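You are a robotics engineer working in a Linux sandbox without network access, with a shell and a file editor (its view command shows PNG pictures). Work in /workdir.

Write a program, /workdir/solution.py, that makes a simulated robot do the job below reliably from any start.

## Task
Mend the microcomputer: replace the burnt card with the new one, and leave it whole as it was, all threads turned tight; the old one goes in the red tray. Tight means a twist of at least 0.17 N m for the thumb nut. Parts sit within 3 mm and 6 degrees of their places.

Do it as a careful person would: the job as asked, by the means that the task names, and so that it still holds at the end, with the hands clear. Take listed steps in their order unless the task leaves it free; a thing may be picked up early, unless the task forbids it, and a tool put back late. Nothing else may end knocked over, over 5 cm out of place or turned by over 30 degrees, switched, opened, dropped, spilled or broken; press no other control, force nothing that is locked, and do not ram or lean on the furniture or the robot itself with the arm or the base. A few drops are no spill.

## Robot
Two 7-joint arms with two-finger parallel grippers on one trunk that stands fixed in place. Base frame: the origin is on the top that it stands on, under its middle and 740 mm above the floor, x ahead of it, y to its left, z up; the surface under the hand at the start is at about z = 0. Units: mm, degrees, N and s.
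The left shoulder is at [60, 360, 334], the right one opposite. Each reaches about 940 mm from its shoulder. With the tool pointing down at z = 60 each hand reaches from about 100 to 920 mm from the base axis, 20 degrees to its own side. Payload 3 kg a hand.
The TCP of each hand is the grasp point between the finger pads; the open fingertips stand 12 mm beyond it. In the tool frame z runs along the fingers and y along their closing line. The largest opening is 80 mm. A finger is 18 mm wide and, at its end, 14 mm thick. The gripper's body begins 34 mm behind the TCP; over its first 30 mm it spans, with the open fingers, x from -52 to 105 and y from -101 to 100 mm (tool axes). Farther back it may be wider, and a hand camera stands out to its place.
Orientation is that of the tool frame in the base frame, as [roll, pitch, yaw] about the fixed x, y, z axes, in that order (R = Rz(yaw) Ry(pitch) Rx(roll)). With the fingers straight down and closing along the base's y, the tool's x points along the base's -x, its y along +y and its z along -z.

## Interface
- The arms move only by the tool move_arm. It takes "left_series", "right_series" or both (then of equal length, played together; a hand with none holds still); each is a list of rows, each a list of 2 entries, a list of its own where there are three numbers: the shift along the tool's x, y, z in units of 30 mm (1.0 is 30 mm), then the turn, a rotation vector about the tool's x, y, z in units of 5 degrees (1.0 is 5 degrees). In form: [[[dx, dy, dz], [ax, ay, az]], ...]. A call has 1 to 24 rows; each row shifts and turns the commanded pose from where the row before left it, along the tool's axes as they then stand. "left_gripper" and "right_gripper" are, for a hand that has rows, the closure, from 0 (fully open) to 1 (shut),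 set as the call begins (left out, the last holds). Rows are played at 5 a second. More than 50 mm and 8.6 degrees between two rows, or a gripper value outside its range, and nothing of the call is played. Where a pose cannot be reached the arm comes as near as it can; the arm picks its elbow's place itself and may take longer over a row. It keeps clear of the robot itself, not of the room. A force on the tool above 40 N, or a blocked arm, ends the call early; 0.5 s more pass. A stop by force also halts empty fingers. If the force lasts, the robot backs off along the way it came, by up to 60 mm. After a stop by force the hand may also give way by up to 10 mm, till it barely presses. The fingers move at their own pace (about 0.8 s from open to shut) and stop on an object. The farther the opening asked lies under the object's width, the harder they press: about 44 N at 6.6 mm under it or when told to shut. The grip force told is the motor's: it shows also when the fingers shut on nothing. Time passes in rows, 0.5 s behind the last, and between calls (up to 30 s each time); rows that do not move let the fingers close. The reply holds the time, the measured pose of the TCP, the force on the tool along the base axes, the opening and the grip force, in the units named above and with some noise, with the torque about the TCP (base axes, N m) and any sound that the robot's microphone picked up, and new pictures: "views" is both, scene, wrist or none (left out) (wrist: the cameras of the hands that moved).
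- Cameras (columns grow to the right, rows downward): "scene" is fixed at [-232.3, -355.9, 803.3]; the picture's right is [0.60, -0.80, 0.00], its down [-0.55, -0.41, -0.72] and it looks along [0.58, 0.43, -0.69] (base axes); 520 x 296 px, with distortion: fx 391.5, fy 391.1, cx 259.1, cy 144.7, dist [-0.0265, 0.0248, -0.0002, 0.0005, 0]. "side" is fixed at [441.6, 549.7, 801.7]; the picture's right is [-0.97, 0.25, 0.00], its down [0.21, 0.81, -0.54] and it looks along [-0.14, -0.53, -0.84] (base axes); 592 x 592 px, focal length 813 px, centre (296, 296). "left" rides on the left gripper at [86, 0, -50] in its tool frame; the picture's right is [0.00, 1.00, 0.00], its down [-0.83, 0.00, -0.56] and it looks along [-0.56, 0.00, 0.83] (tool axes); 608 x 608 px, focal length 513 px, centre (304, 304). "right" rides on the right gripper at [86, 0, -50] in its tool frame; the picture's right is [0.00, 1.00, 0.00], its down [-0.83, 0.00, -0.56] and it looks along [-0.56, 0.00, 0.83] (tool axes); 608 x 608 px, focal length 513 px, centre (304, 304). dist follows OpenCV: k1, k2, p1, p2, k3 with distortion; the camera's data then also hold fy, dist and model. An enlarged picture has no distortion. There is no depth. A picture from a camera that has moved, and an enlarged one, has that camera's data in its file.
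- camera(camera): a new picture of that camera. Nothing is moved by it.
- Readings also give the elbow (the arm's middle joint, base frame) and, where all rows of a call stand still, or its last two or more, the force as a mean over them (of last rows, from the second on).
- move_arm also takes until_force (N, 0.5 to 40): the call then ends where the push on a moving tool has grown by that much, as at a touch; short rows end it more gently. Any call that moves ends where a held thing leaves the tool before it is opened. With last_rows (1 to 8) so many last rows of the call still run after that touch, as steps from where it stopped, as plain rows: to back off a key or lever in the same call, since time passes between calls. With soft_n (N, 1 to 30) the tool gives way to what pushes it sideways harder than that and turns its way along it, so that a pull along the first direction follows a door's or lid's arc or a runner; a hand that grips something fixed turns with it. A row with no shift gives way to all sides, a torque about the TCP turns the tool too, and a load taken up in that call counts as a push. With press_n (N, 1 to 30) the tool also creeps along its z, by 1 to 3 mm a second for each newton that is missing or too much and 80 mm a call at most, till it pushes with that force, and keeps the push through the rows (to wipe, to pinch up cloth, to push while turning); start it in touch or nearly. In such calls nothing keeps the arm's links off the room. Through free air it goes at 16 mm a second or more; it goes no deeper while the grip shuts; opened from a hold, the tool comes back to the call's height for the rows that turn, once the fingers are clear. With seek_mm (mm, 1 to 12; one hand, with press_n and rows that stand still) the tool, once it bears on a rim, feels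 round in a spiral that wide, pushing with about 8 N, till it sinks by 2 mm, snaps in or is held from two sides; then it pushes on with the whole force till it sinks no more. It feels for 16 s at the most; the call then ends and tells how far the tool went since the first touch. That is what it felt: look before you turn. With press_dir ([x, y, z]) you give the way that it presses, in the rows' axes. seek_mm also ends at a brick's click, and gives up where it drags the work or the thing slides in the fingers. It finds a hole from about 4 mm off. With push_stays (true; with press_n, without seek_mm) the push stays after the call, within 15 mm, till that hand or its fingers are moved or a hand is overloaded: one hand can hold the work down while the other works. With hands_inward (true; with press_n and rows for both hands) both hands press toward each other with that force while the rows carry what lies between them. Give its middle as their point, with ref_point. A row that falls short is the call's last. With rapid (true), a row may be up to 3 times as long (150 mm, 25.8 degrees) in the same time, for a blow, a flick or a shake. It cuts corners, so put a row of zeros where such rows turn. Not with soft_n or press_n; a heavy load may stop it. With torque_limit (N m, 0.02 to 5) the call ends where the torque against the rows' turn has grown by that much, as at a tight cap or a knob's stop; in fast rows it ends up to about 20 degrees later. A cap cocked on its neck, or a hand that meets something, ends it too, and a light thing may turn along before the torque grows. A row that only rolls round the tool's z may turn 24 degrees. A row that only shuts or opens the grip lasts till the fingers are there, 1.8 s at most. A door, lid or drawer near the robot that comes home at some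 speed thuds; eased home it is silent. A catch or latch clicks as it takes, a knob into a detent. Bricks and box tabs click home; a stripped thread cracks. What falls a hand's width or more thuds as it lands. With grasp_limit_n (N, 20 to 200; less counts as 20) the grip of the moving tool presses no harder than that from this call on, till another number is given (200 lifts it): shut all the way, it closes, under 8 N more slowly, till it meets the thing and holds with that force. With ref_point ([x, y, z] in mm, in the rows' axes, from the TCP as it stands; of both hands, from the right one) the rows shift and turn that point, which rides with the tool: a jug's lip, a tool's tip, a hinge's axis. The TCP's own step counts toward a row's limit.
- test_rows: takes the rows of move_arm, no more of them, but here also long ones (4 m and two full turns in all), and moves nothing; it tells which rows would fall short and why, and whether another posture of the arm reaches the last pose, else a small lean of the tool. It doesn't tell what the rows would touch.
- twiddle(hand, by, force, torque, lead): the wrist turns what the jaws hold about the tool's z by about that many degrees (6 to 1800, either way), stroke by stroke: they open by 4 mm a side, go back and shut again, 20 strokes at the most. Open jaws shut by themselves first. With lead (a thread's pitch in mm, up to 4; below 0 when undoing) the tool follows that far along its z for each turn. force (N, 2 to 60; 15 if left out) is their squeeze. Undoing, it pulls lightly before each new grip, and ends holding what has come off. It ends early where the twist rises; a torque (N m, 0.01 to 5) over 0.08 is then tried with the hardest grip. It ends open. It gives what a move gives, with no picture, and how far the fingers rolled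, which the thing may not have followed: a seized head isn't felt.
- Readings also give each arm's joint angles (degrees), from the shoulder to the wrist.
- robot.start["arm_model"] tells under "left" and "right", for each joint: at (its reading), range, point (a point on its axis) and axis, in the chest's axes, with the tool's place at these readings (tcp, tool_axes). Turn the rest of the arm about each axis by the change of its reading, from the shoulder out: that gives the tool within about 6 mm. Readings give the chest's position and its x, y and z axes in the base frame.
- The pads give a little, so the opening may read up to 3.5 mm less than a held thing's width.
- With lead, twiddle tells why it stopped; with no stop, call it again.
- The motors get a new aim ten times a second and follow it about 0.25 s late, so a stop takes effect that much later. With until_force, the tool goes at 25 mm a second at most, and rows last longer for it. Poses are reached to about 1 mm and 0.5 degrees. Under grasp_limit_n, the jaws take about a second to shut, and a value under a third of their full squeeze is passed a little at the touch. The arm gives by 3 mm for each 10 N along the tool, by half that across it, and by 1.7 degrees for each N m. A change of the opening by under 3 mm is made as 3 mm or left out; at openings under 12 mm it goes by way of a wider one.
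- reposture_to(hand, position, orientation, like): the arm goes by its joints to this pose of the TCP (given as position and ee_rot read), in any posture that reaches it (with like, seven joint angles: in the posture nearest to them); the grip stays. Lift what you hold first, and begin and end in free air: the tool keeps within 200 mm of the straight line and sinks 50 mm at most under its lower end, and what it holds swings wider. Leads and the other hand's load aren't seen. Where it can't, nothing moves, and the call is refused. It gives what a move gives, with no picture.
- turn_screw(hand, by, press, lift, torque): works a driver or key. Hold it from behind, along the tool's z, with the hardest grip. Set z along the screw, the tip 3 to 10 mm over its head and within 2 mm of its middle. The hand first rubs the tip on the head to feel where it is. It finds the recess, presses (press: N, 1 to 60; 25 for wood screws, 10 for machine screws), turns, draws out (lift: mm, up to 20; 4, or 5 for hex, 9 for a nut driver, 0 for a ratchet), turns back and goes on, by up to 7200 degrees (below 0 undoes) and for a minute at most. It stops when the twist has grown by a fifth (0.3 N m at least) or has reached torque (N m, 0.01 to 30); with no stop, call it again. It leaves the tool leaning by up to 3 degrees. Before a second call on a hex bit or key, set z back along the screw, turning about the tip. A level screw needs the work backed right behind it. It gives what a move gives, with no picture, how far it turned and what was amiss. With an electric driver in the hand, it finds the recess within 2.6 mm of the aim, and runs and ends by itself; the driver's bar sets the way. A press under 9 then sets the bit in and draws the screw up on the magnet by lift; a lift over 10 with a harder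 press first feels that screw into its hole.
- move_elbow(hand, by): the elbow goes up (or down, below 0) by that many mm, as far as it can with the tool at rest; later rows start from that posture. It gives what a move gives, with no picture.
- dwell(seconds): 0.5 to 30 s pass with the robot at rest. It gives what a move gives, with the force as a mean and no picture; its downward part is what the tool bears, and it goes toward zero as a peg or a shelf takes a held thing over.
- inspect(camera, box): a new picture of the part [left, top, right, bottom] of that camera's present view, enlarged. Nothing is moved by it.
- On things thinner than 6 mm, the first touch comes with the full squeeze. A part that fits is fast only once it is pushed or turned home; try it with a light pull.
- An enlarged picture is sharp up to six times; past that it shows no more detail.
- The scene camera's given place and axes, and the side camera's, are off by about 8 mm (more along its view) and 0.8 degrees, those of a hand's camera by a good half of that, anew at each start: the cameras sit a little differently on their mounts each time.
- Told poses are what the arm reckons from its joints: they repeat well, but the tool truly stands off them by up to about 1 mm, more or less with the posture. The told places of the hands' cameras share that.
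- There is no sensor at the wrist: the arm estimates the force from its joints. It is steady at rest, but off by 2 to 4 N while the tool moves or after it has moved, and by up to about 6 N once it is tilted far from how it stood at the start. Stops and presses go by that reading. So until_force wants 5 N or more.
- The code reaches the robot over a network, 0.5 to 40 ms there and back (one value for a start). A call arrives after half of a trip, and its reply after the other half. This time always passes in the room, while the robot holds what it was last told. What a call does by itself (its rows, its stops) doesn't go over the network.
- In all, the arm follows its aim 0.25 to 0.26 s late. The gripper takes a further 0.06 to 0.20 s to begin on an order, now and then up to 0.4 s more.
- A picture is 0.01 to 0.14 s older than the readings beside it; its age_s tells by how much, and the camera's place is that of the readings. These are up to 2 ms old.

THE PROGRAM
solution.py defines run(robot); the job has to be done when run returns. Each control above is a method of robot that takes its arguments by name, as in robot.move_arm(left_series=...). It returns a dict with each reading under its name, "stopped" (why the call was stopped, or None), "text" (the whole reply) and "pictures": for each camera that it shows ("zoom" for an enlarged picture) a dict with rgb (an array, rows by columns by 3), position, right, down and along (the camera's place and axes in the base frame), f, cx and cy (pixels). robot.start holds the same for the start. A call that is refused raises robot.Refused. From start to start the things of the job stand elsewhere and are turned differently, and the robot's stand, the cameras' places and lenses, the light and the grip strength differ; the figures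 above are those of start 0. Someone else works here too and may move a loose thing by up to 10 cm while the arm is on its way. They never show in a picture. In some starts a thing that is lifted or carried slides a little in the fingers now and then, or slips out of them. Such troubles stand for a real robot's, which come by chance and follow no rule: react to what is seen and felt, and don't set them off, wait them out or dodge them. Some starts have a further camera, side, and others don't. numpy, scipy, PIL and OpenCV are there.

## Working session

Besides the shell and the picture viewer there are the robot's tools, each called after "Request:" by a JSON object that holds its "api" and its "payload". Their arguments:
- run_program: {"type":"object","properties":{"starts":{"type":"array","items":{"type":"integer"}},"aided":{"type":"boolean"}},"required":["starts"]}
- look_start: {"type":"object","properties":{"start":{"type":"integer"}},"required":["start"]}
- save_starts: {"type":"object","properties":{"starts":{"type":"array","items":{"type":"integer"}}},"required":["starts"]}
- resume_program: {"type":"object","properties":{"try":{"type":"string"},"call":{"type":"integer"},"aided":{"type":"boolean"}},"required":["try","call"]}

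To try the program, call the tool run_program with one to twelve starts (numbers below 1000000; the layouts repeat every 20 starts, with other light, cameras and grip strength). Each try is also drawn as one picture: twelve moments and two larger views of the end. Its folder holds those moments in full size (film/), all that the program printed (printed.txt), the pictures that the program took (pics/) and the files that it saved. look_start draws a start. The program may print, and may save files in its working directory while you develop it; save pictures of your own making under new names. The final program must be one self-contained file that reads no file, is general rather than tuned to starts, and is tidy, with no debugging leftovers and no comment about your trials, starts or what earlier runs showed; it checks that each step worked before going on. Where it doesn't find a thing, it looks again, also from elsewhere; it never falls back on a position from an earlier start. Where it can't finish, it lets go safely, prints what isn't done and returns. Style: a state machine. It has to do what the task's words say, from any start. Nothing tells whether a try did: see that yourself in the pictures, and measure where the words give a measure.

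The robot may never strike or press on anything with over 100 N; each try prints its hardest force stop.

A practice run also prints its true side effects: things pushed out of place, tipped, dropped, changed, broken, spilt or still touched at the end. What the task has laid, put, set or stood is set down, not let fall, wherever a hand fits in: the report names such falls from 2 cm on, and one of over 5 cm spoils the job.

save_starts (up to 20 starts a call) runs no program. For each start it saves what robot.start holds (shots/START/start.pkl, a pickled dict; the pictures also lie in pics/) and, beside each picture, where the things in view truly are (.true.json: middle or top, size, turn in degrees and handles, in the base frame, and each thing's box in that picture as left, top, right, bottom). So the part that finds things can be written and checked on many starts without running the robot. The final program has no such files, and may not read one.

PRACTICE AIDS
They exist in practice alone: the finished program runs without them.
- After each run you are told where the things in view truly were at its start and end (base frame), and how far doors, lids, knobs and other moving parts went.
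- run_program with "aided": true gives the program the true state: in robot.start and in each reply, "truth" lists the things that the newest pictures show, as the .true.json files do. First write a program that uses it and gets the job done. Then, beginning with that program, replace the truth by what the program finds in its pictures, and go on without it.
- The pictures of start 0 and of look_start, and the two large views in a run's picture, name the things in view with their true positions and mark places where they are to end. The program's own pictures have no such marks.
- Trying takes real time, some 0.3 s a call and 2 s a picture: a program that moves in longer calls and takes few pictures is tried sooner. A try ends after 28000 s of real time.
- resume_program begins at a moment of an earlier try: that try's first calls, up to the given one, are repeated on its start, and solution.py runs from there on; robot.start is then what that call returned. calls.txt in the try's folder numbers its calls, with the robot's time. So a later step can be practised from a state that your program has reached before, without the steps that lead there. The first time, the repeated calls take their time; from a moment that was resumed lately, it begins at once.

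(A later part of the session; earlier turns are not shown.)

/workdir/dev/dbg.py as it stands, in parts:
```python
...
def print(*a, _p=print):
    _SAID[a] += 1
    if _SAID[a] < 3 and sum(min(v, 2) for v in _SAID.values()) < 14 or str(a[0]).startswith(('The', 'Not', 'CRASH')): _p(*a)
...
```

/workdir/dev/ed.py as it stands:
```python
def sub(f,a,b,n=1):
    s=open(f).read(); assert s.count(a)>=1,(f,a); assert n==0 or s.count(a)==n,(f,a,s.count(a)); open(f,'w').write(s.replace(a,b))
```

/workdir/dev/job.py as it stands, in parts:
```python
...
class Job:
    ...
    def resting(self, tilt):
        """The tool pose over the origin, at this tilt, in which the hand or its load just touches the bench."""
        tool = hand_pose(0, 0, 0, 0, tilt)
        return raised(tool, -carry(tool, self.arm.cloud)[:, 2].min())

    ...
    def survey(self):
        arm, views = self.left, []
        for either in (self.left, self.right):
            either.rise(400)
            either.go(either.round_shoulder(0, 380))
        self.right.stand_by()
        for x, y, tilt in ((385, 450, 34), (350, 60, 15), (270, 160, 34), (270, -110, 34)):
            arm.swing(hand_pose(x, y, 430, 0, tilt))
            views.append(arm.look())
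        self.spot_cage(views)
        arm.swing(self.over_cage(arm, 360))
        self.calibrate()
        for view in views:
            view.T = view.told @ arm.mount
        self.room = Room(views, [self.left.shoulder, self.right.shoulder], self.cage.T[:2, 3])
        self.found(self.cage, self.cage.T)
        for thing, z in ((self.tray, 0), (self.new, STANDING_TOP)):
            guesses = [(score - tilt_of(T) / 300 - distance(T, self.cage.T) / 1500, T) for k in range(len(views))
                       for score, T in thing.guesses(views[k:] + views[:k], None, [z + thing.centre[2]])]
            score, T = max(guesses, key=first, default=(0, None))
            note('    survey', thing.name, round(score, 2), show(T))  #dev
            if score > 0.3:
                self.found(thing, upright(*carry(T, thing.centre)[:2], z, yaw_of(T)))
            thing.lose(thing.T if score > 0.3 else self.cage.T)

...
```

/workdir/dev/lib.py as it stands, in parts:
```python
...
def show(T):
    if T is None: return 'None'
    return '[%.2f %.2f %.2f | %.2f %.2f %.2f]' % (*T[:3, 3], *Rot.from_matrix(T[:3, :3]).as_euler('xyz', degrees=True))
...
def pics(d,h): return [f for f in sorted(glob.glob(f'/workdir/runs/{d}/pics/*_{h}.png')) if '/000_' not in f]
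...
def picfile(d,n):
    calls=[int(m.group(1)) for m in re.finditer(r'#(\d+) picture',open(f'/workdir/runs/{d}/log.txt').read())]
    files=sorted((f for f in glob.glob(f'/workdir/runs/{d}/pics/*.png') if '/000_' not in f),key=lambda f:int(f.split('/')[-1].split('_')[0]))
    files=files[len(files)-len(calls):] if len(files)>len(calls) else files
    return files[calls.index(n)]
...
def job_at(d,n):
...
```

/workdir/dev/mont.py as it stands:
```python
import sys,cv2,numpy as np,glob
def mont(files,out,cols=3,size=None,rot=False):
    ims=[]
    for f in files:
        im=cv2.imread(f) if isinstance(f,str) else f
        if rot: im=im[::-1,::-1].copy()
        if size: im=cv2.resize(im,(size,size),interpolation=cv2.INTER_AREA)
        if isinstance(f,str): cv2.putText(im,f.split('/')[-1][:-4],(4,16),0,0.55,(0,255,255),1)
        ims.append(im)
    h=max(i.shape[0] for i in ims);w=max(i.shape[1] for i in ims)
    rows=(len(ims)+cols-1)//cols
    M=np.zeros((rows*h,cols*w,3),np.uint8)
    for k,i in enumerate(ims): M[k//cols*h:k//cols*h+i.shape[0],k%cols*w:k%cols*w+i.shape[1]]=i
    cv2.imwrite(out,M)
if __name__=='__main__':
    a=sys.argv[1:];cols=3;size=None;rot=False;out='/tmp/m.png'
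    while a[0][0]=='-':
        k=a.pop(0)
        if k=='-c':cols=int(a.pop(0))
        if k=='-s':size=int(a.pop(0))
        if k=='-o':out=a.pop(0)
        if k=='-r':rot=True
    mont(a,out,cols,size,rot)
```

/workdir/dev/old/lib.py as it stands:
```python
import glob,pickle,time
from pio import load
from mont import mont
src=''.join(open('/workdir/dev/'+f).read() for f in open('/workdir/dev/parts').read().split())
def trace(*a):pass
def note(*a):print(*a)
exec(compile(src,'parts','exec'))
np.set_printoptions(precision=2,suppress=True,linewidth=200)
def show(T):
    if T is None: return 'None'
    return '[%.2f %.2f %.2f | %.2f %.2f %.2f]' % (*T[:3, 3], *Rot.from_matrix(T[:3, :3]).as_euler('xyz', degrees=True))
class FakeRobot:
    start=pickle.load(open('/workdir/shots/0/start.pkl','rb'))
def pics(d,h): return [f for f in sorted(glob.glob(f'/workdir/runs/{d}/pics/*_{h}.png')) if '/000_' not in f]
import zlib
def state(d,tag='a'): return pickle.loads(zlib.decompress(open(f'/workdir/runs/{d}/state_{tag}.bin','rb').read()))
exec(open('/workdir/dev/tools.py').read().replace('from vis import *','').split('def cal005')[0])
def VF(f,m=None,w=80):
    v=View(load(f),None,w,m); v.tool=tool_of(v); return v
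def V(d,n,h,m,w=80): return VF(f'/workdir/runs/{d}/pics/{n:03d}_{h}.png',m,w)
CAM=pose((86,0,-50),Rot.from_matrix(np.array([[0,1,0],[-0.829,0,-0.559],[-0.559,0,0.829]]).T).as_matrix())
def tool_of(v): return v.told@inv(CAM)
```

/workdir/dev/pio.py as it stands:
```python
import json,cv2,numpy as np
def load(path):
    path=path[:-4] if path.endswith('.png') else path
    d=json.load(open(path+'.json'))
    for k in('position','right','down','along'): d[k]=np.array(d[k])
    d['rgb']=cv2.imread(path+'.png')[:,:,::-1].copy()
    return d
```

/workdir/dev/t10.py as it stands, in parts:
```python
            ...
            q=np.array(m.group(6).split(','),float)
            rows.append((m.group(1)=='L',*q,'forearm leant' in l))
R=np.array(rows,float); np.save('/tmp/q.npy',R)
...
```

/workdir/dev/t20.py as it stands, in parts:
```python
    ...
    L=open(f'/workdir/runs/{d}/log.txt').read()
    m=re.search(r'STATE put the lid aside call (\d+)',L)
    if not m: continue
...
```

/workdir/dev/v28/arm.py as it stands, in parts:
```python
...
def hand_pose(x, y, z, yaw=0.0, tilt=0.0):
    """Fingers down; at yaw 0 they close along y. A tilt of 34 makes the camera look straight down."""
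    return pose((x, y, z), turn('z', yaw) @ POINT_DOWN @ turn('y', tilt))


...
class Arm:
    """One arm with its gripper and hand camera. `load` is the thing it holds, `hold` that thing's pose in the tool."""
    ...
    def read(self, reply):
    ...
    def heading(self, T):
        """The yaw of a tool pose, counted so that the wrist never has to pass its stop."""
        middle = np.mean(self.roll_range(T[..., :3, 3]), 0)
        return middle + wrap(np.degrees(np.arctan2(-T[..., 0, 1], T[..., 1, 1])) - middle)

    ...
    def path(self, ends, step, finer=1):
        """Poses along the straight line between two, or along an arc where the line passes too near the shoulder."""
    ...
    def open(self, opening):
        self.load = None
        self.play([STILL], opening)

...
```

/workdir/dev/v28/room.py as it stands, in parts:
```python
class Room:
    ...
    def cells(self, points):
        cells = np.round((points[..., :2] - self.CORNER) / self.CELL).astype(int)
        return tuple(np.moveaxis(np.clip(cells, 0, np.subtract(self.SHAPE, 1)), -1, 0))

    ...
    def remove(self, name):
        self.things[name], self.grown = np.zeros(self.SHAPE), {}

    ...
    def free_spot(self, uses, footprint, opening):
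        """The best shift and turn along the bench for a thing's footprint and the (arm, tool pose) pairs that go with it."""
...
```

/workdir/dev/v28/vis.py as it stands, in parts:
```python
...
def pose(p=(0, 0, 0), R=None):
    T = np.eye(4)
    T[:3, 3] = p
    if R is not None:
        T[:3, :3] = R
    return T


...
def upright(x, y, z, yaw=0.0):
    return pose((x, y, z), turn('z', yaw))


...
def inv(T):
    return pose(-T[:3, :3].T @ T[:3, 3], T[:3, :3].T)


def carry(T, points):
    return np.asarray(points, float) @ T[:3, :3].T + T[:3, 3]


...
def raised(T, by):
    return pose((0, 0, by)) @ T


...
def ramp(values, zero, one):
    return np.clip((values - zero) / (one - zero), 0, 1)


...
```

View /tmp/a.png

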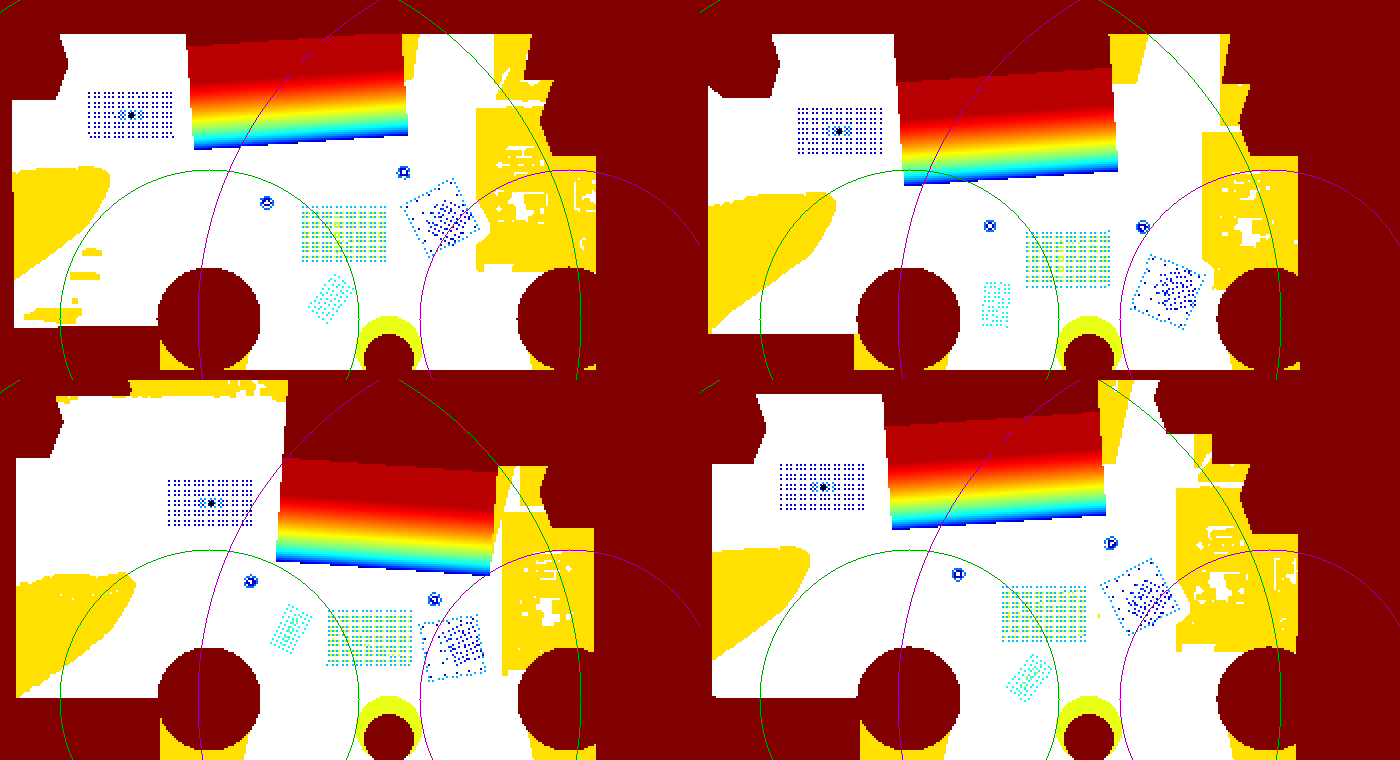

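```bash
cd /workdir/dev; ./py <<'EOF'
from lib import *
import os
arm=Arm(FakeRobot,'left')
def joints(q):
    T=pose(); out=[]
    turns=Rot.from_rotvec(arm.axes*np.subtract(q,arm.home_angles)[:,None],degrees=True)
    for pv,ax,R in zip(arm.pivots,arm.axes,turns.as_matrix()):
        out.append((carry(T,pv),T[:3,:3]@ax))
        T=T@pose(pv-R@pv,R)
    return out
rows=[]
for f in sorted(glob.glob('/workdir/runs/02[358]_*/log.txt')):
    t=open(f).read()
    m=re.search(r'leaflet \S+ \[(\S+) (\S+) \S+ \| \S+ \S+ (\S+)\]',t)
    if not m: continue
    foot=upright(float(m.group(1)),float(m.group(2)),0,float(m.group(3)))
    board=carry(foot,np.array([(z/2.0,y,z) for z in range(0,281,10) for y in range(-210,211,10)]))
    for l in t.split('\n'):
        m=re.match(r'  #(\d+) t\S+ L (\S+) p\[(\S+) (\S+) (\S+)\] .* q\[([^]]*)\](.*)',l)
        if not m: continue
        q=np.array(list(map(float,m.group(6).split(','))))+0.0
        if float(m.group(5))>70: continue
        J=joints(q); w,a6=J[5]; a5=J[4][1]
        ds=[np.linalg.norm(board-(w+s*a6*80),axis=1).min() for s in (-1,0,1)]
        rows.append((os.path.basename(os.path.dirname(f)),int(m.group(1)),q,'forearm leant' in m.group(7),np.round(ds),np.round(a6,2),[float(m.group(k)) for k in (3,4,5)]))
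print('leant'); 
for r in rows:
    if r[3]: print(r[0],r[1],r[2][[2,3,4,5,6]],r[4],r[5],r[6])
print('not leant, q5>33 q6<24'); seen=set()
for r in rows:
    if not r[3] and r[2][4]>33 and r[2][5]<24 and (r[0],r[1]//20) not in seen:
        seen.add((r[0],r[1]//20)); print(r[0],r[1],r[2][[2,3,4,5,6]],r[4],r[5],r[6])
EOF
```

```text
leant
023_start101 162 [ -25.  149.   45.   13. -145.] [ 23.  89. 163.] [-0.82  0.57 -0.  ] [435.4, 516.2, 26.8]
023_start101 163 [ -22.  148.   48.   12. -147.] [ 29.  86. 158.] [-0.85  0.52 -0.  ] [436.1, 516.6, 17.5]
023_start109 162 [ -17.  151.   45.    9. -123.] [ 37. 113. 189.] [-0.55  0.84 -0.  ] [451.5, 356.3, 17.5]
025_start115 169 [ -17.  154.   40.    8. -101.] [ 54. 123. 200.] [-0.45  0.89 -0.01] [436.1, 341.0, 27.6]
025_start118 168 [ -30.  141.   37.   20. -139.] [ 40. 111. 185.] [-0.74  0.67 -0.02] [484.3, 532.3, 47.7]
025_start118 169 [ -25.  140.   41.   17. -142.] [ 30. 104. 179.] [-0.79  0.62 -0.02] [483.4, 532.2, 26.8]
025_start118 170 [ -24.  140.   42.   17. -143.] [ 23.  98. 173.] [-0.79  0.62 -0.  ] [483.6, 532.3, 18.3]
025_start121 265 [ -42.  151.   43.   18. -143.] [ 30. 104. 179.] [-0.81  0.59 -0.01] [436.9, 515.8, 61.4]
025_start121 267 [ -39.  150.   46.   18. -146.] [ 23.  95. 170.] [-0.82  0.57 -0.01] [437.3, 514.7, 52.7]
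025_start121 268 [ -32.  147.   54.   17. -152.] [ 34.  81. 151.] [-0.88  0.47 -0.01] [436.4, 515.0, 23.1]
025_start129 169 [ -18.  151.   45.    9. -123.] [ 40. 116. 193.] [-0.55  0.84 -0.  ] [451.9, 356.2, 18.2]
028_start138 254 [ -24.  144.   41.   15. -141.] [ 40. 110. 184.] [-0.77  0.63  0.  ] [468.1, 516.0, 25.0]
028_start138 255 [ -22.  143.   43.   14. -142.] [ 34. 105. 180.] [-0.8   0.61 -0.01] [467.8, 515.7, 16.3]
028_start141 258 [ -39.  151.   46.   17. -143.] [ 15.  89. 164.] [-0.81  0.59 -0.01] [435.6, 499.6, 52.9]
028_start141 259 [ -30.  148.   55.   15. -150.] [ 21.  72. 144.] [-0.88  0.48 -0.02] [434.9, 500.0, 24.0]
028_start141 260 [ -30.  147.   57.   16. -152.] [ 27.  69. 140.] [-0.89  0.45 -0.02] [436.0, 500.1, 18.0]
not leant, q5>33 q6<24
023_start100 239 [ -21.  136.   34.   18. -127.] [ 70. 143. 217.] [-0.62  0.79 -0.01] [531.6, 469.1, 23.3]
023_start101 160 [ -37.  150.   47.   17. -146.] [ 18.  90. 164.] [-0.82  0.57 -0.01] [435.3, 516.3, 48.0]
023_start104 236 [   0.  165.   37.    0. -123.] [220. 261. 302.] [-0.33  0.95  0.  ] [371.5, 308.7, 23.0]
023_start105 161 [-28. 135.  34.  23. -86.] [169. 242. 316.] [-0.64  0.77 -0.02] [532.9, 500.1, 48.2]
023_start105 180 [-25. 134.  35.  21. -86.] [178. 248. 321.] [-0.67  0.74 -0.02] [532.5, 500.2, 31.7]
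023_start109 160 [ -26.  153.   37.   13. -116.] [ 58. 127. 203.] [-0.44  0.9  -0.02] [452.3, 357.0, 46.5]
023_start109 249 [ -28.  154.   34.   13. -113.] [ 67. 135. 211.] [-0.41  0.91 -0.01] [450.7, 356.2, 52.6]
023_start110 163 [ -18.  141.   35.   14. -129.] [ 47. 122. 199.] [-0.64  0.76 -0.01] [499.7, 467.6, 17.8]
023_start110 256 [ -20.  142.   34.   15. -129.] [ 49. 121. 197.] [-0.62  0.79 -0.  ] [500.3, 467.4, 25.5]
025_start112 174 [ -12.  152.   34.    7. -119.] [150. 212. 280.] [-0.48  0.88  0.  ] [452.1, 387.7, 17.9]
025_start112 196 [  28.  132.   45.   10. -100.] [271. 252. 234.] [ 0.3   0.86 -0.42] [256.6, -147.6, 63.8]
025_start112 252 [ -13.  152.   35.    8. -120.] [151. 213. 281.] [-0.5   0.87 -0.01] [452.3, 387.0, 22.8]
025_start113 188 [ -23.  134.   34.   20. -116.] [ 28. 105. 183.] [-0.65  0.76 -0.01] [531.3, 500.6, 27.9]
025_start113 211 [   8.  124.   54.   19. -104.] [371. 327. 283.] [ 0.11  0.91 -0.41] [338.8, -147.1, 64.8]
025_start115 170 [ -13.  154.   42.    6. -103.] [ 53. 120. 197.] [-0.47  0.88 -0.  ] [436.3, 339.7, 17.4]
025_start115 262 [ -11.  167.   38.   23. -181.] [ 73. 145. 223.] [-0.35  0.94 -0.01] [286.9, 298.2, 23.0]
025_start115 1014 [ -15.  154.   42.    8. -103.] [ 51. 119. 196.] [-0.47  0.88 -0.01] [437.7, 334.6, 23.1]
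025_start116 190 [  11.  133.   67.   15. -113.] [249. 252. 267.] [-0.12  0.91 -0.39] [332.1, -89.4, 64.2]
025_start116 301 [  -9.  158.   35.    4. -117.] [221. 273. 325.] [-0.48  0.88 -0.  ] [419.5, 372.7, 22.7]
025_start116 320 [ -11.  157.   40.    5. -116.] [214. 263. 313.] [-0.44  0.9  -0.01] [420.5, 339.1, 23.6]
025_start117 167 [  -5.  163.   40.    1. -133.] [214. 253. 302.] [-0.48  0.88 -0.01] [388.4, 355.4, 27.7]
025_start117 190 [  23.  128.   43.   15. -101.] [299. 270. 242.] [ 0.25  0.87 -0.41] [313.3, -144.8, 63.8]
025_start117 245 [ -21.  165.   34.    6. -129.] [235. 267. 311.] [-0.38  0.92 -0.02] [388.5, 354.7, 52.0]
025_start118 167 [ -32.  142.   35.   21. -137.] [ 48. 120. 195.] [-0.73  0.68 -0.01] [483.0, 532.0, 56.7]
025_start119 166 [ -24.  155.   34.   12. -129.] [144. 208. 278.] [-0.62  0.78 -0.01] [435.7, 451.7, 47.4]
025_start119 244 [ -26.  155.   34.   12. -128.] [146. 209. 279.] [-0.62  0.78 -0.02] [435.9, 453.5, 51.7]
025_start121 269 [ -30.  146.   57.   16. -154.] [ 36.  73. 141.] [-0.9   0.44 -0.02] [437.0, 515.8, 17.2]
025_start125 167 [ -12.  153.   35.    8. -113.] [136. 190. 257.] [-0.39  0.92 -0.02] [451.4, 340.2, 26.4]
025_start125 191 [ 12. 123.  37.  14. -84.] [366. 313. 260.] [ 0.51  0.79 -0.35] [265.6, -193.6, 54.8]
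025_start125 246 [ -13.  152.   35.    8. -114.] [131. 185. 252.] [-0.39  0.92 -0.01] [451.5, 341.0, 22.8]
025_start129 167 [ -27.  153.   36.   12. -116.] [ 61. 130. 206.] [-0.42  0.91 -0.01] [452.3, 355.9, 47.7]
028_start130 172 [-12. 167.  35.   3. -87.] [174. 231. 298.] [-0.67  0.75 -0.02] [356.6, 451.8, 47.2]
028_start130 254 [  2. 164.  46.  -1. -98.] [146. 209. 279.] [-0.78  0.63 -0.01] [356.3, 451.4, 23.2]
028_start132 171 [ -17.  151.   37.   10. -128.] [159. 231. 304.] [-0.62  0.78 -0.01] [452.0, 436.4, 26.8]
028_start132 194 [ 30. 132.  42.   9. -97.] [272. 250. 228.] [ 0.33  0.84 -0.43] [255.8, -148.6, 63.8]
028_start132 250 [ -16.  150.   38.   10. -129.] [155. 227. 300.] [-0.63  0.77 -0.01] [452.9, 437.5, 23.4]
028_start133 193 [ 19. 125.  46.  14. -99.] [379. 329. 278.] [ 0.2   0.88 -0.43] [338.8, -146.7, 65.5]
028_start134 263 [ -14.  152.   37.    8. -120.] [135. 213. 292.] [-0.48  0.88 -0.01] [451.8, 372.3, 22.9]
028_start135 169 [ -35.  150.   37.   17. -125.] [130. 183. 251.] [-0.58  0.82 -0.01] [469.0, 419.1, 58.5]
028_start136 194 [   6.  132.   61.   21. -118.] [236. 236. 246.] [-0.05  0.92 -0.38] [335.4, -89.2, 64.6]
028_start137 198 [  22.  128.   44.   15. -102.] [297. 269. 241.] [ 0.24  0.88 -0.42] [313.8, -143.5, 63.3]
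028_start137 200 [  21.  127.   46.   14. -104.] [287. 262. 237.] [ 0.2   0.89 -0.41] [314.2, -143.0, 53.0]
028_start137 254 [ -21.  143.   36.   15. -132.] [133. 208. 283.] [-0.68  0.73 -0.01] [482.9, 484.5, 24.1]
028_start138 171 [ -31.  146.   35.   19. -136.] [ 62. 127. 200.] [-0.72  0.7  -0.  ] [470.6, 514.3, 55.1]
028_start138 197 [  34.  139.   50.   10. -110.] [318. 289. 260.] [ 0.13  0.9  -0.4 ] [272.0, -87.8, 63.1]
028_start138 253 [ -30.  146.   35.   18. -136.] [ 62. 127. 200.] [-0.72  0.7  -0.01] [468.2, 516.0, 51.8]
028_start139 250 [ -21.  147.   40.   12. -138.] [127. 200. 274.] [-0.76  0.65 -0.02] [451.9, 499.9, 24.2]
028_start140 170 [  8. 168.  38.  -3. -84.] [222. 266. 310.] [-0.41  0.91 -0.02] [355.8, 339.3, 28.1]
028_start140 265 [-19. 170.  39.   3. -83.] [236. 279. 323.] [-0.4   0.92 -0.01] [356.9, 339.6, 52.6]
028_start141 256 [ -42.  152.   43.   18. -141.] [ 24.  98. 173.] [-0.79  0.62 -0.01] [435.2, 499.9, 61.3]
028_start141 261 [ -30.  147.   57.   15. -152.] [ 27.  69. 140.] [-0.89  0.45 -0.02] [436.0, 500.1, 18.0]
```

```bash
cd /workdir/dev; ./py <<'EOF'
from lib import *
ims=[]
for d in ('028_start138','028_start141','028_start133'):
    fs=pics(d,'left'); print(fs[:4])
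    ims.append(cv2.resize(cv2.imread(fs[0]),None,fx=.75,fy=.75))
cv2.imwrite('/tmp/a.png',np.hstack(ims))
EOF
sed -n 1,14p /workdir/runs/028_start138/log.txt | cut -c1-200; sed -n 97,135p vis.py
```

```text
['/workdir/runs/028_start138/pics/010_left.png', '/workdir/runs/028_start138/pics/012_left.png', '/workdir/runs/028_start138/pics/014_left.png', '/workdir/runs/028_start138/pics/017_left.png']
['/workdir/runs/028_start141/pics/009_left.png', '/workdir/runs/028_start141/pics/012_left.png', '/workdir/runs/028_start141/pics/014_left.png', '/workdir/runs/028_start141/pics/016_left.png']
['/workdir/runs/028_start133/pics/010_left.png', '/workdir/runs/028_start133/pics/012_left.png', '/workdir/runs/028_start133/pics/014_left.png', '/workdir/runs/028_start133/pics/017_left.png']
  #0 t0.0 L __init__<__init__<develop p[473.2 316.9 306.9] y0.0 F[0.0, 0.0, 0.0] T0.0 w80.0 q[4, -21, 1, 145, 0, 56, 5] 
  #0 t0.0 R __init__<__init__<develop p[545.7 -123.1 282.7] y0.1 F[0.0, 0.0, 0.0] T0.0 w80.0 q[21, 1, 4, 123, 0, 54, 26] 
STATE survey the bench call 0
  #1 t1.2 L go<rise<survey p[472.5 316.4 400.3] y0.0 F[0.8, 0.5, 0.1] T-0.11 w80.0 q[4, -25, 1, 134, 0, 70, 5] 
  #2 t2.1 L go<survey p[440.6 360.6 399.7] y-0.0 F[1.6, -2.2, 1.2] T-0.12 w80.0 q[2, -32, -1, 140, -1, 72, 0] 
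  #3 t3.4 R go<rise<survey p[545.3 -123.5 400.5] y0.1 F[3.7, -0.4, 0.6] T0.1 w80.0 q[21, -3, 4, 112, 0, 71, 25] 
  #4 t5.6 R go<survey p[440.2 -360.1 399.1] y0.1 F[2.1, -1.3, 1.8] T0.27 w80.0 q[10, -32, -8, 140, -4, 72, 4] 
  #5 t6.6 R swing<stand_by<survey p[440.4 -360.1 400.2] y0.1 F[2.0, -1.6, 1.8] T0.14 w80.0 q[0, -32, 0, 139, 0, 72, 0] 
  #6 t9.8 R swing<stand_by<survey p[111.0 -947.5 400.0] y-85.2 F[1.7, -1.8, 0.3] T0.04 w80.0 q[-86, 5, 1, 102, 0, 72, 0] 
  #7 t11.4 L swing<survey p[385.3 450.5 429.8] y0.1 F[1.9, -2.6, 1.1] T-0.27 w80.0 q[-10, -17, 0, 121, -6, 109, -11] 
  #8 picture {'camera': 'left'}
  #9 t13.8 L swing<survey p[349.4 59.5 430.3] y-0.1 F[2.4, -0.4, -0.2] T-0.08 w80.0 q[40, -18, 0, 122, 10, 87, 39] 
  #10 picture {'camera': 'left'}
  #11 t15.1 L swing<survey p[270.1 159.9 429.5] y0.1 F[2.0, -2.3, 0.5] T-0.24 w80.0 q[29, -30, 0, 133, 17, 106, 30] 
class View:
    """A hand camera's picture.

    `mount` corrects the camera's told pose; `screens` are the solids, with their poses,
    that the hand itself puts in front of the camera.
    """

    def __init__(self, picture, mount, screens):
        self.rgb, self.screens = np.asarray(picture['rgb'], np.float32), screens
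        self.f = picture['f']
        self.centre = np.array([picture['cx'], picture['cy']]) - 0.5
        axes = np.column_stack([picture['right'], picture['down'], picture['along']])
        self.told = pose(picture['position'], Rot.from_matrix(axes).as_matrix())
        self.T = self.told if mount is None else self.told @ mount
        self.smooth = cv2.GaussianBlur(self.rgb, (0, 0), 0.6)

    @property
    def eye(self):
        return self.T[:3, 3]

    def pixels(self, local):
        return self.f * local[..., :2] / np.maximum(local[..., 2:], 1e-3) + self.centre

    def project(self, points):
        return self.pixels(carry(inv(self.T), points))

    def shows(self, uv, margin=0):
        h, w = self.rgb.shape[:2]
        return np.all((uv >= margin) & (uv <= np.array([w, h]) - 1 - margin), axis=-1)

    def unhidden(self, points):
        return ~np.any([solid.hides(carry(inv(T), points), carry(inv(T), self.eye)) for solid, T in self.screens], 0)

    @cached_property
    def clear(self):
        """1 at the pixels that no screen covers, else 0."""
        mask = np.ones(self.rgb.shape[:2], np.float32)
        for solid, T in self.screens:
            cv2.fillConvexPoly(mask, cv2.convexHull(np.int32(self.project(carry(T, solid.corners)))), 0)
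```

View /tmp/a.png

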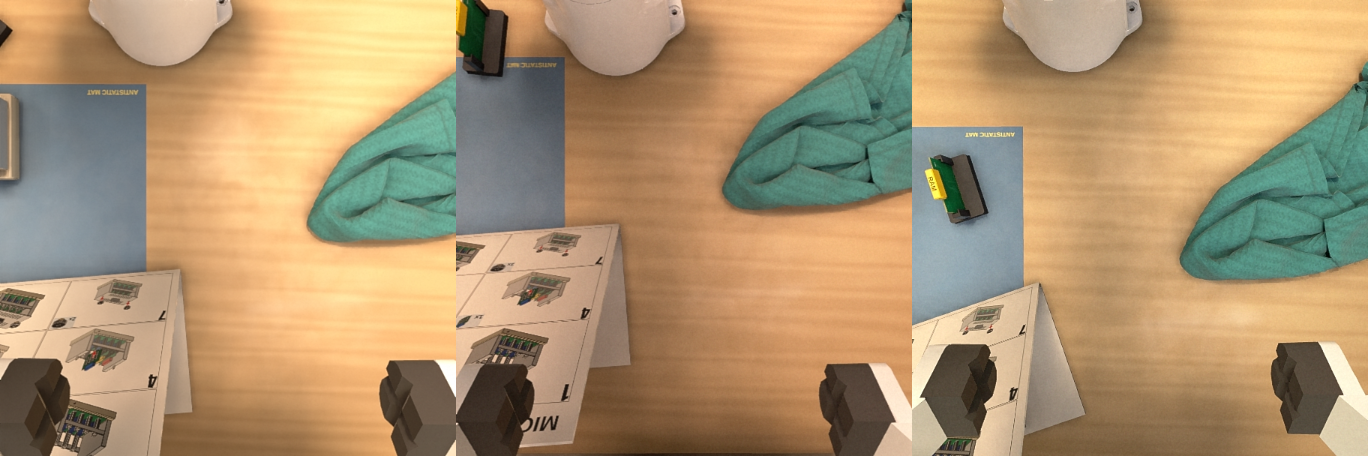

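```bash
cd /workdir/dev; cat > t30.py <<'EOF'
from lib import *
import os,sys
from concurrent.futures import ProcessPoolExecutor
def one(d):
    t=open(f'/workdir/runs/{d}/log.txt').read()
    m=re.search(r'leaflet \S+ \[(\S+) (\S+) \S+ \| \S+ \S+ (\S+)\]',t)
    foot=upright(float(m.group(1)),float(m.group(2)),0,float(m.group(3)))
    n=int(re.search(r'STATE put the lid aside call (\d+)',t).group(1))
    out=d[4:]+' leaflet %s'%show(foot)[:16]
    for mode in (0,1,2):
        job=job_at(d,n); r=job.room; arm=job.left; job.arm=arm
        if mode:
            x,y=r.xy[...,0],r.xy[...,1]
            r.fixed[(x>440)&(x<=630)&(y>600)&(y<750)&(r.fixed==r.WALL)]=0
        if mode==2:
            def overhang(frames,self=r):
                to_wall, to_leaflet = (self.CELL * cv2.distanceTransform(np.uint8(~tall), cv2.DIST_L2, 5)[self.cells(frames[:, :3, 3])]
                               for tall in (self.fixed == self.WALL, (self.fixed > 150) & (self.fixed < self.WALL)))
                return 400 * ramp(to_wall, 150, 100) + 450 * ramp(to_leaflet, 215, 100)
            r.overhang=overhang
        lid=job.lid; arm.T=raised(job.cage.T@hand_pose(0,0,15,-90),30); arm.hold=inv(job.cage.T@hand_pose(0,0,14,-90))@job.cage.T; arm.load=lid; arm.width=14
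        r.remove('lid'); tool=job.resting(0); again=hand_pose(0,0,18)
        spot=r.free_spot([(arm,raised(tool,4)),(arm,again)],carry(tool@arm.hold,lid.cloud),lid.opening)
        p=carry(inv(foot),spot[:3,3])
        out+='  | %4.0f %4.0f y%4.0f end %4.0f'%(*spot[:2,3],arm.heading(spot@tool),p[1]-210)
    return out
ds=[os.path.basename(d) for d in sorted(glob.glob('/workdir/runs/028_*'))]+['025_start%d'%k for k in (112,113,115,118,121,125,127,129)]+['023_start%d'%k for k in (102,103,104,106,108)]
for d in ds:
    try: print(one(d),flush=True)
    except Exception as e: print(d,repr(e))
EOF
time ./py < t30.py
```

```text
start130 leaflet [432.00 108.00 0  |  356  452 y -45 end  138  |  356  452 y -45 end  138  |  372  436 y -45 end  121
start131 leaflet [456.00 16.00 0.  |  388  324 y -45 end   77  |  388  324 y -45 end   77  |  388  324 y -45 end   77
start132 leaflet [408.00 48.00 0.  |  452  436 y -90 end  175  |  452  436 y -90 end  175  |  452  436 y -90 end  175
start133 leaflet [488.00 108.00 0  |  436  -44 y -60 end -335  |  436  -44 y -60 end -335  |  436  -44 y -60 end -335
start134 leaflet [452.00 -76.00 0  |  452  372 y -90 end  225  |  452  372 y -90 end  225  |  452  372 y -90 end  225
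start135 leaflet [324.00 -56.00 0  |  468  420 y -90 end  198  |  468  420 y -90 end  198  |  468  420 y -90 end  198
start136 leaflet [484.00 156.00 0  |  388  340 y -30 end  -65  |  388  340 y -30 end  -65  |  388  340 y -30 end  -65
start137 leaflet [456.00 76.00 0.  |  484  484 y -90 end  199  |  484  500 y -90 end  215  |  484  500 y -90 end  215
start138 leaflet [420.00 176.00 0  |  468  516 y -90 end  126  |  484  612 y -45 end  220  |  484  612 y -45 end  220
start139 leaflet [420.00 96.00 0.  |  452  500 y -90 end  195  |  452  500 y -90 end  195  |  452  500 y -90 end  195
start140 leaflet [420.00 128.00 0  |  356  340 y -60 end  -20  |  356  340 y -60 end  -20  |  356  340 y -60 end  -20
start141 leaflet [348.00 156.00 0  |  436  500 y -90 end  127  |  436  596 y -90 end  223  |  436  596 y -90 end  223
start112 leaflet [408.00 44.00 0.  |  452  436 y -90 end  179  |  452  436 y -90 end  179  |  452  436 y -90 end  179
start113 leaflet [488.00 112.00 0  |  452 -108 y -90 end -404  |  452 -108 y -90 end -404  |  452 -108 y -90 end -404
start115 leaflet [328.00 -60.00 0  |  452  420 y -90 end  208  |  452  420 y -90 end  208  |  452  420 y -90 end  208
start118 leaflet [420.00 180.00 0  |  436  500 y -90 end  108  |  500  612 y -90 end  215  |  500  612 y -90 end  215
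start121 leaflet [348.00 156.00 0  |  436  548 y -90 end  175  |  436  596 y -90 end  223  |  436  596 y -90 end  223
start125 leaflet [448.00 -12.00 0  |  484  420 y -90 end  218  |  484  420 y -90 end  218  |  484  420 y -90 end  218
start127 leaflet [540.00 72.00 0.  |  404  340 y -45 end   53  |  404  340 y -45 end   53  |  404  340 y -45 end   53
start129 leaflet [328.00 12.00 0.  |  452  436 y -90 end  222  |  452  436 y -90 end  222  |  452  436 y -90 end  222
start102 leaflet [524.00 60.00 0.  |  420  324 y -45 end   32  |  420  324 y -45 end   32  |  420  324 y -45 end   32
start103 leaflet [476.00 4.00 0.0  |  484  436 y -90 end  219  |  484  436 y -90 end  219  |  484  436 y -90 end  219
start104 leaflet [432.00 140.00 0  |  356  292 y-105 end  -85  |  356  292 y-105 end  -85  |  356  292 y-105 end  -85
start106 leaflet [508.00 -32.00 0  |  404  196 y -75 end   -9  |  404  196 y -75 end   -9  |  404  196 y -75 end   -9
start108 leaflet [400.00 -16.00 0  |  468  372 y -90 end  183  |  468  372 y -90 end  183  |  468  372 y -90 end  183
real	0m21.205s
user	0m20.830s
sys	0m0.560s
```

```bash
cd /workdir/dev; ./py <<'EOF'
from ed import sub
sub('job.py',"for x, y, tilt in ((385, 450, 34), (350, 60, 15), (270, 160, 34), (270, -110, 34)):","for x, y, tilt in ((385, 570, 34), (385, 450, 34), (350, 60, 15), (270, 160, 34), (270, -110, 34)):")
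EOF
python build.py; cat vis.py | sed -n 1,96p; grep -n "def guesses" -A32 things.py | head -120
```

```text
2215 lines
from collections import Counter
from contextlib import suppress
from functools import cached_property
from itertools import product

import cv2
import numpy as np
from scipy.ndimage import maximum_filter1d
from scipy.optimize import least_squares
from scipy.spatial import ConvexHull
from scipy.spatial.transform import Rotation as Rot

UP = np.array([0.0, 0.0, 1.0])


def first(pair):
    return pair[0]


def pose(p=(0, 0, 0), R=None):
    T = np.eye(4)
    T[:3, 3] = p
    if R is not None:
        T[:3, :3] = R
    return T


def turn(axis, degrees):
    return Rot.from_euler(axis, degrees, degrees=True).as_matrix()


def upright(x, y, z, yaw=0.0):
    return pose((x, y, z), turn('z', yaw))


def nudge(v):
    """Pose from three shifts (mm) and a rotation vector (degrees); several poses from rows of them."""
    v = np.asarray(v, float)
    T = np.tile(np.eye(4), v.shape[:-1] + (1, 1))
    T[..., :3, 3], T[..., :3, :3] = v[..., :3], Rot.from_rotvec(np.radians(v[..., 3:])).as_matrix()
    return T


def inv(T):
    return pose(-T[:3, :3].T @ T[:3, 3], T[:3, :3].T)


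def carry(T, points):
    return np.asarray(points, float) @ T[:3, :3].T + T[:3, 3]


def yaw_of(T):
    return np.degrees(np.arctan2(T[1, 0], T[0, 0]))


def tilt_of(T):
    return np.degrees(np.arccos(np.clip(T[2, 2], -1, 1)))


def angle_between(A, B):
    return np.degrees(np.arccos(np.clip((np.trace(A[:3, :3].T @ B[:3, :3]) - 1) / 2, -1, 1)))


def distance(A, B):
    return np.linalg.norm((A - B)[:3, 3])


def wrap(angle, period=360.0):
    return (angle + period / 2) % period - period / 2


def raised(T, by):
    return pose((0, 0, by)) @ T


def drawn_back(T, by):
    """A tool pose moved back along its fingers."""
    return T @ pose((0, 0, -by))


def carry_each(poses, points):
    """The points as each of several poses puts them: (poses, points, 3)."""
    poses = np.asarray(poses)
    return points @ poses[:, :3, :3].transpose(0, 2, 1) + poses[:, None, :3, 3]


def block(xs, ys, zs, step=10.0):
    """Points that fill a box given by three (low, high) pairs."""
    axes = [np.linspace(low, high, int(np.ceil((high - low) / step)) + 1) for low, high in (xs, ys, zs)]
    return np.stack(np.meshgrid(*axes, indexing='ij'), -1).reshape(-1, 3)


def ramp(values, zero, one):
    return np.clip((values - zero) / (one - zero), 0, 1)


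88:    def guesses(self, views, near=None, heights=None):
89-        """Rough poses with their scores, best first: a few at each patch of its colour."""
90-        colour, found = self.paint[0].colour, []
91-        seeds = blobs(views[0], colour, self.size)
92-        if near is not None:
93-            seeds = seeds[np.linalg.norm(views[0].on_plane(seeds, near[2]) - near, axis=1) < 75][:4]
94-        core = [Patch(colour, self.centre + self.size * block(*[(-0.3, 0.3)] * 3, 0.3))] + self.halo
95-        turns = np.array([pose(-R @ self.centre, R) for R in self.turns])
96-        for uv in seeds[:8]:
97-            middles = np.array([pose(views[0].on_plane(uv, z) + shift) for z in heights or self.heights
98-                                for shift in self.size * block((-0.2, 0.2), (-0.2, 0.2), (0, 0), 0.1)])
99-            middles = middles[np.argsort(-painted(views, middles @ pose(-self.centre), core))[:30]]
100-            likely = turns[np.argsort(-self.likeness(views, middles[0] @ turns))[:200]]
101-            poses = (middles[:, None] @ likely).reshape(-1, 4, 4)
102-            scores = self.likeness(views, poses)
103-            for _ in range(1 if near is None else 3):
104-                best = poses[scores.argmax()]
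105-                found.append(self.polish(views, best))
106-                scores[np.sum(poses[:, :3, self.axes] * best[:3, self.axes], 1).min(1) > 0.9] = 0
107-        return sorted(found, key=first, reverse=True)
108-
109-    def candidates(self, views, near=None):
110-        """Rough poses from two pictures, best first."""
111-        guesses = [guess for pair in (views, views[::-1]) if pair for guess in self.guesses(pair, near)]
112-        return sorted(((score, T) for score, T in guesses if score > 0.35 and not self.is_twin(T)), key=first, reverse=True)
113-
114-    def shortlist(self, views, near):
115-        return self.candidates(views, near)[:10]
116-
117-    def identify(self, views, near):
118-        """How sure it is, from about 1 on, that the thing lies near a point, and its pose there."""
119-        def judged(score, T, reaches):
120-            merit, T = self.refit(views, T, reaches)
--
384:    def guesses(self, views, near=None, heights=None):
385-        """Of the two turns that look alike, the one nearer to its last turn counts."""
386-        middle, half = (views[0].on_plane(views[0].centre, 50), 200) if near is None else (near, 70)
387-        yaws = np.arange(-90, 90, 3) + (0 if self.last is None else yaw_of(self.last))
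388-        return spot_lid(views[0], middle, half, self.heights if heights is None else heights, yaws)
389-
390-    def measure(self, view):
391-        """The vent slots repeat, so the whole pattern is sought too."""
392-        starts = [self.T] + [T for _, T in self.guesses([view], self.T[:3, 3], [self.T[2, 3]])]
393-        return max((self.refit([view], T) for T in starts), key=first)
394-
395-    def model_at(self, T):
396-        return lid_model
397-
398-    def grips(self, T):
399-        return [self.grip(T, (T @ hand_pose(0, 0, 0, yaw))[:3, :3]) for yaw in (90, -90)]
400-
401-
402-class Cage(Lid):
403-    """It has the frame of its closed lid. While it is open, it is seen by the tops of the cards in it."""
404-    SLOTS, TAB_TOP = (42, 14, -14, -42), -4.4
405-    cloud = np.vstack([block((-54, 54), (-82, 82), (-LID_TOP, -LID_TOP)), block((-54, 54), (-82, 82), (-75, -75)),
406-                       block((-44, 44), (-78, 78), (-3, -3)), [(0, STUD_Y, 12), (0, -STUD_Y, 12)]])
407-    tabs = [Patch('red', block((-16, 16), (40, 44), (-18, -6), 5)), Patch('blue', block((-16, 16), (-16, -12), (-18, -6), 5))]
408-    centre, size, closed, filled = np.array([0, 42, -12]), 14, True, SLOTS
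409-
410-    @property
411-    def slack(self):
412-        return (3, 3, 1, 0.4, 0.4, 2) if self.closed else (3, 3, 0, 0, 0, 2)
413-
414-    @property
415-    def turns(self):
416-        return orientations([0], yaw_of(self.last) + np.arange(-60, 61, 4))
--
454:    def guesses(self, views, near=None, heights=None):
455-        if self.closed:
456-            return Lid.guesses(self, views, near, [LID_TOP])
457-        return Thing.guesses(self, views, near, [LID_TOP + self.centre[2]])
```

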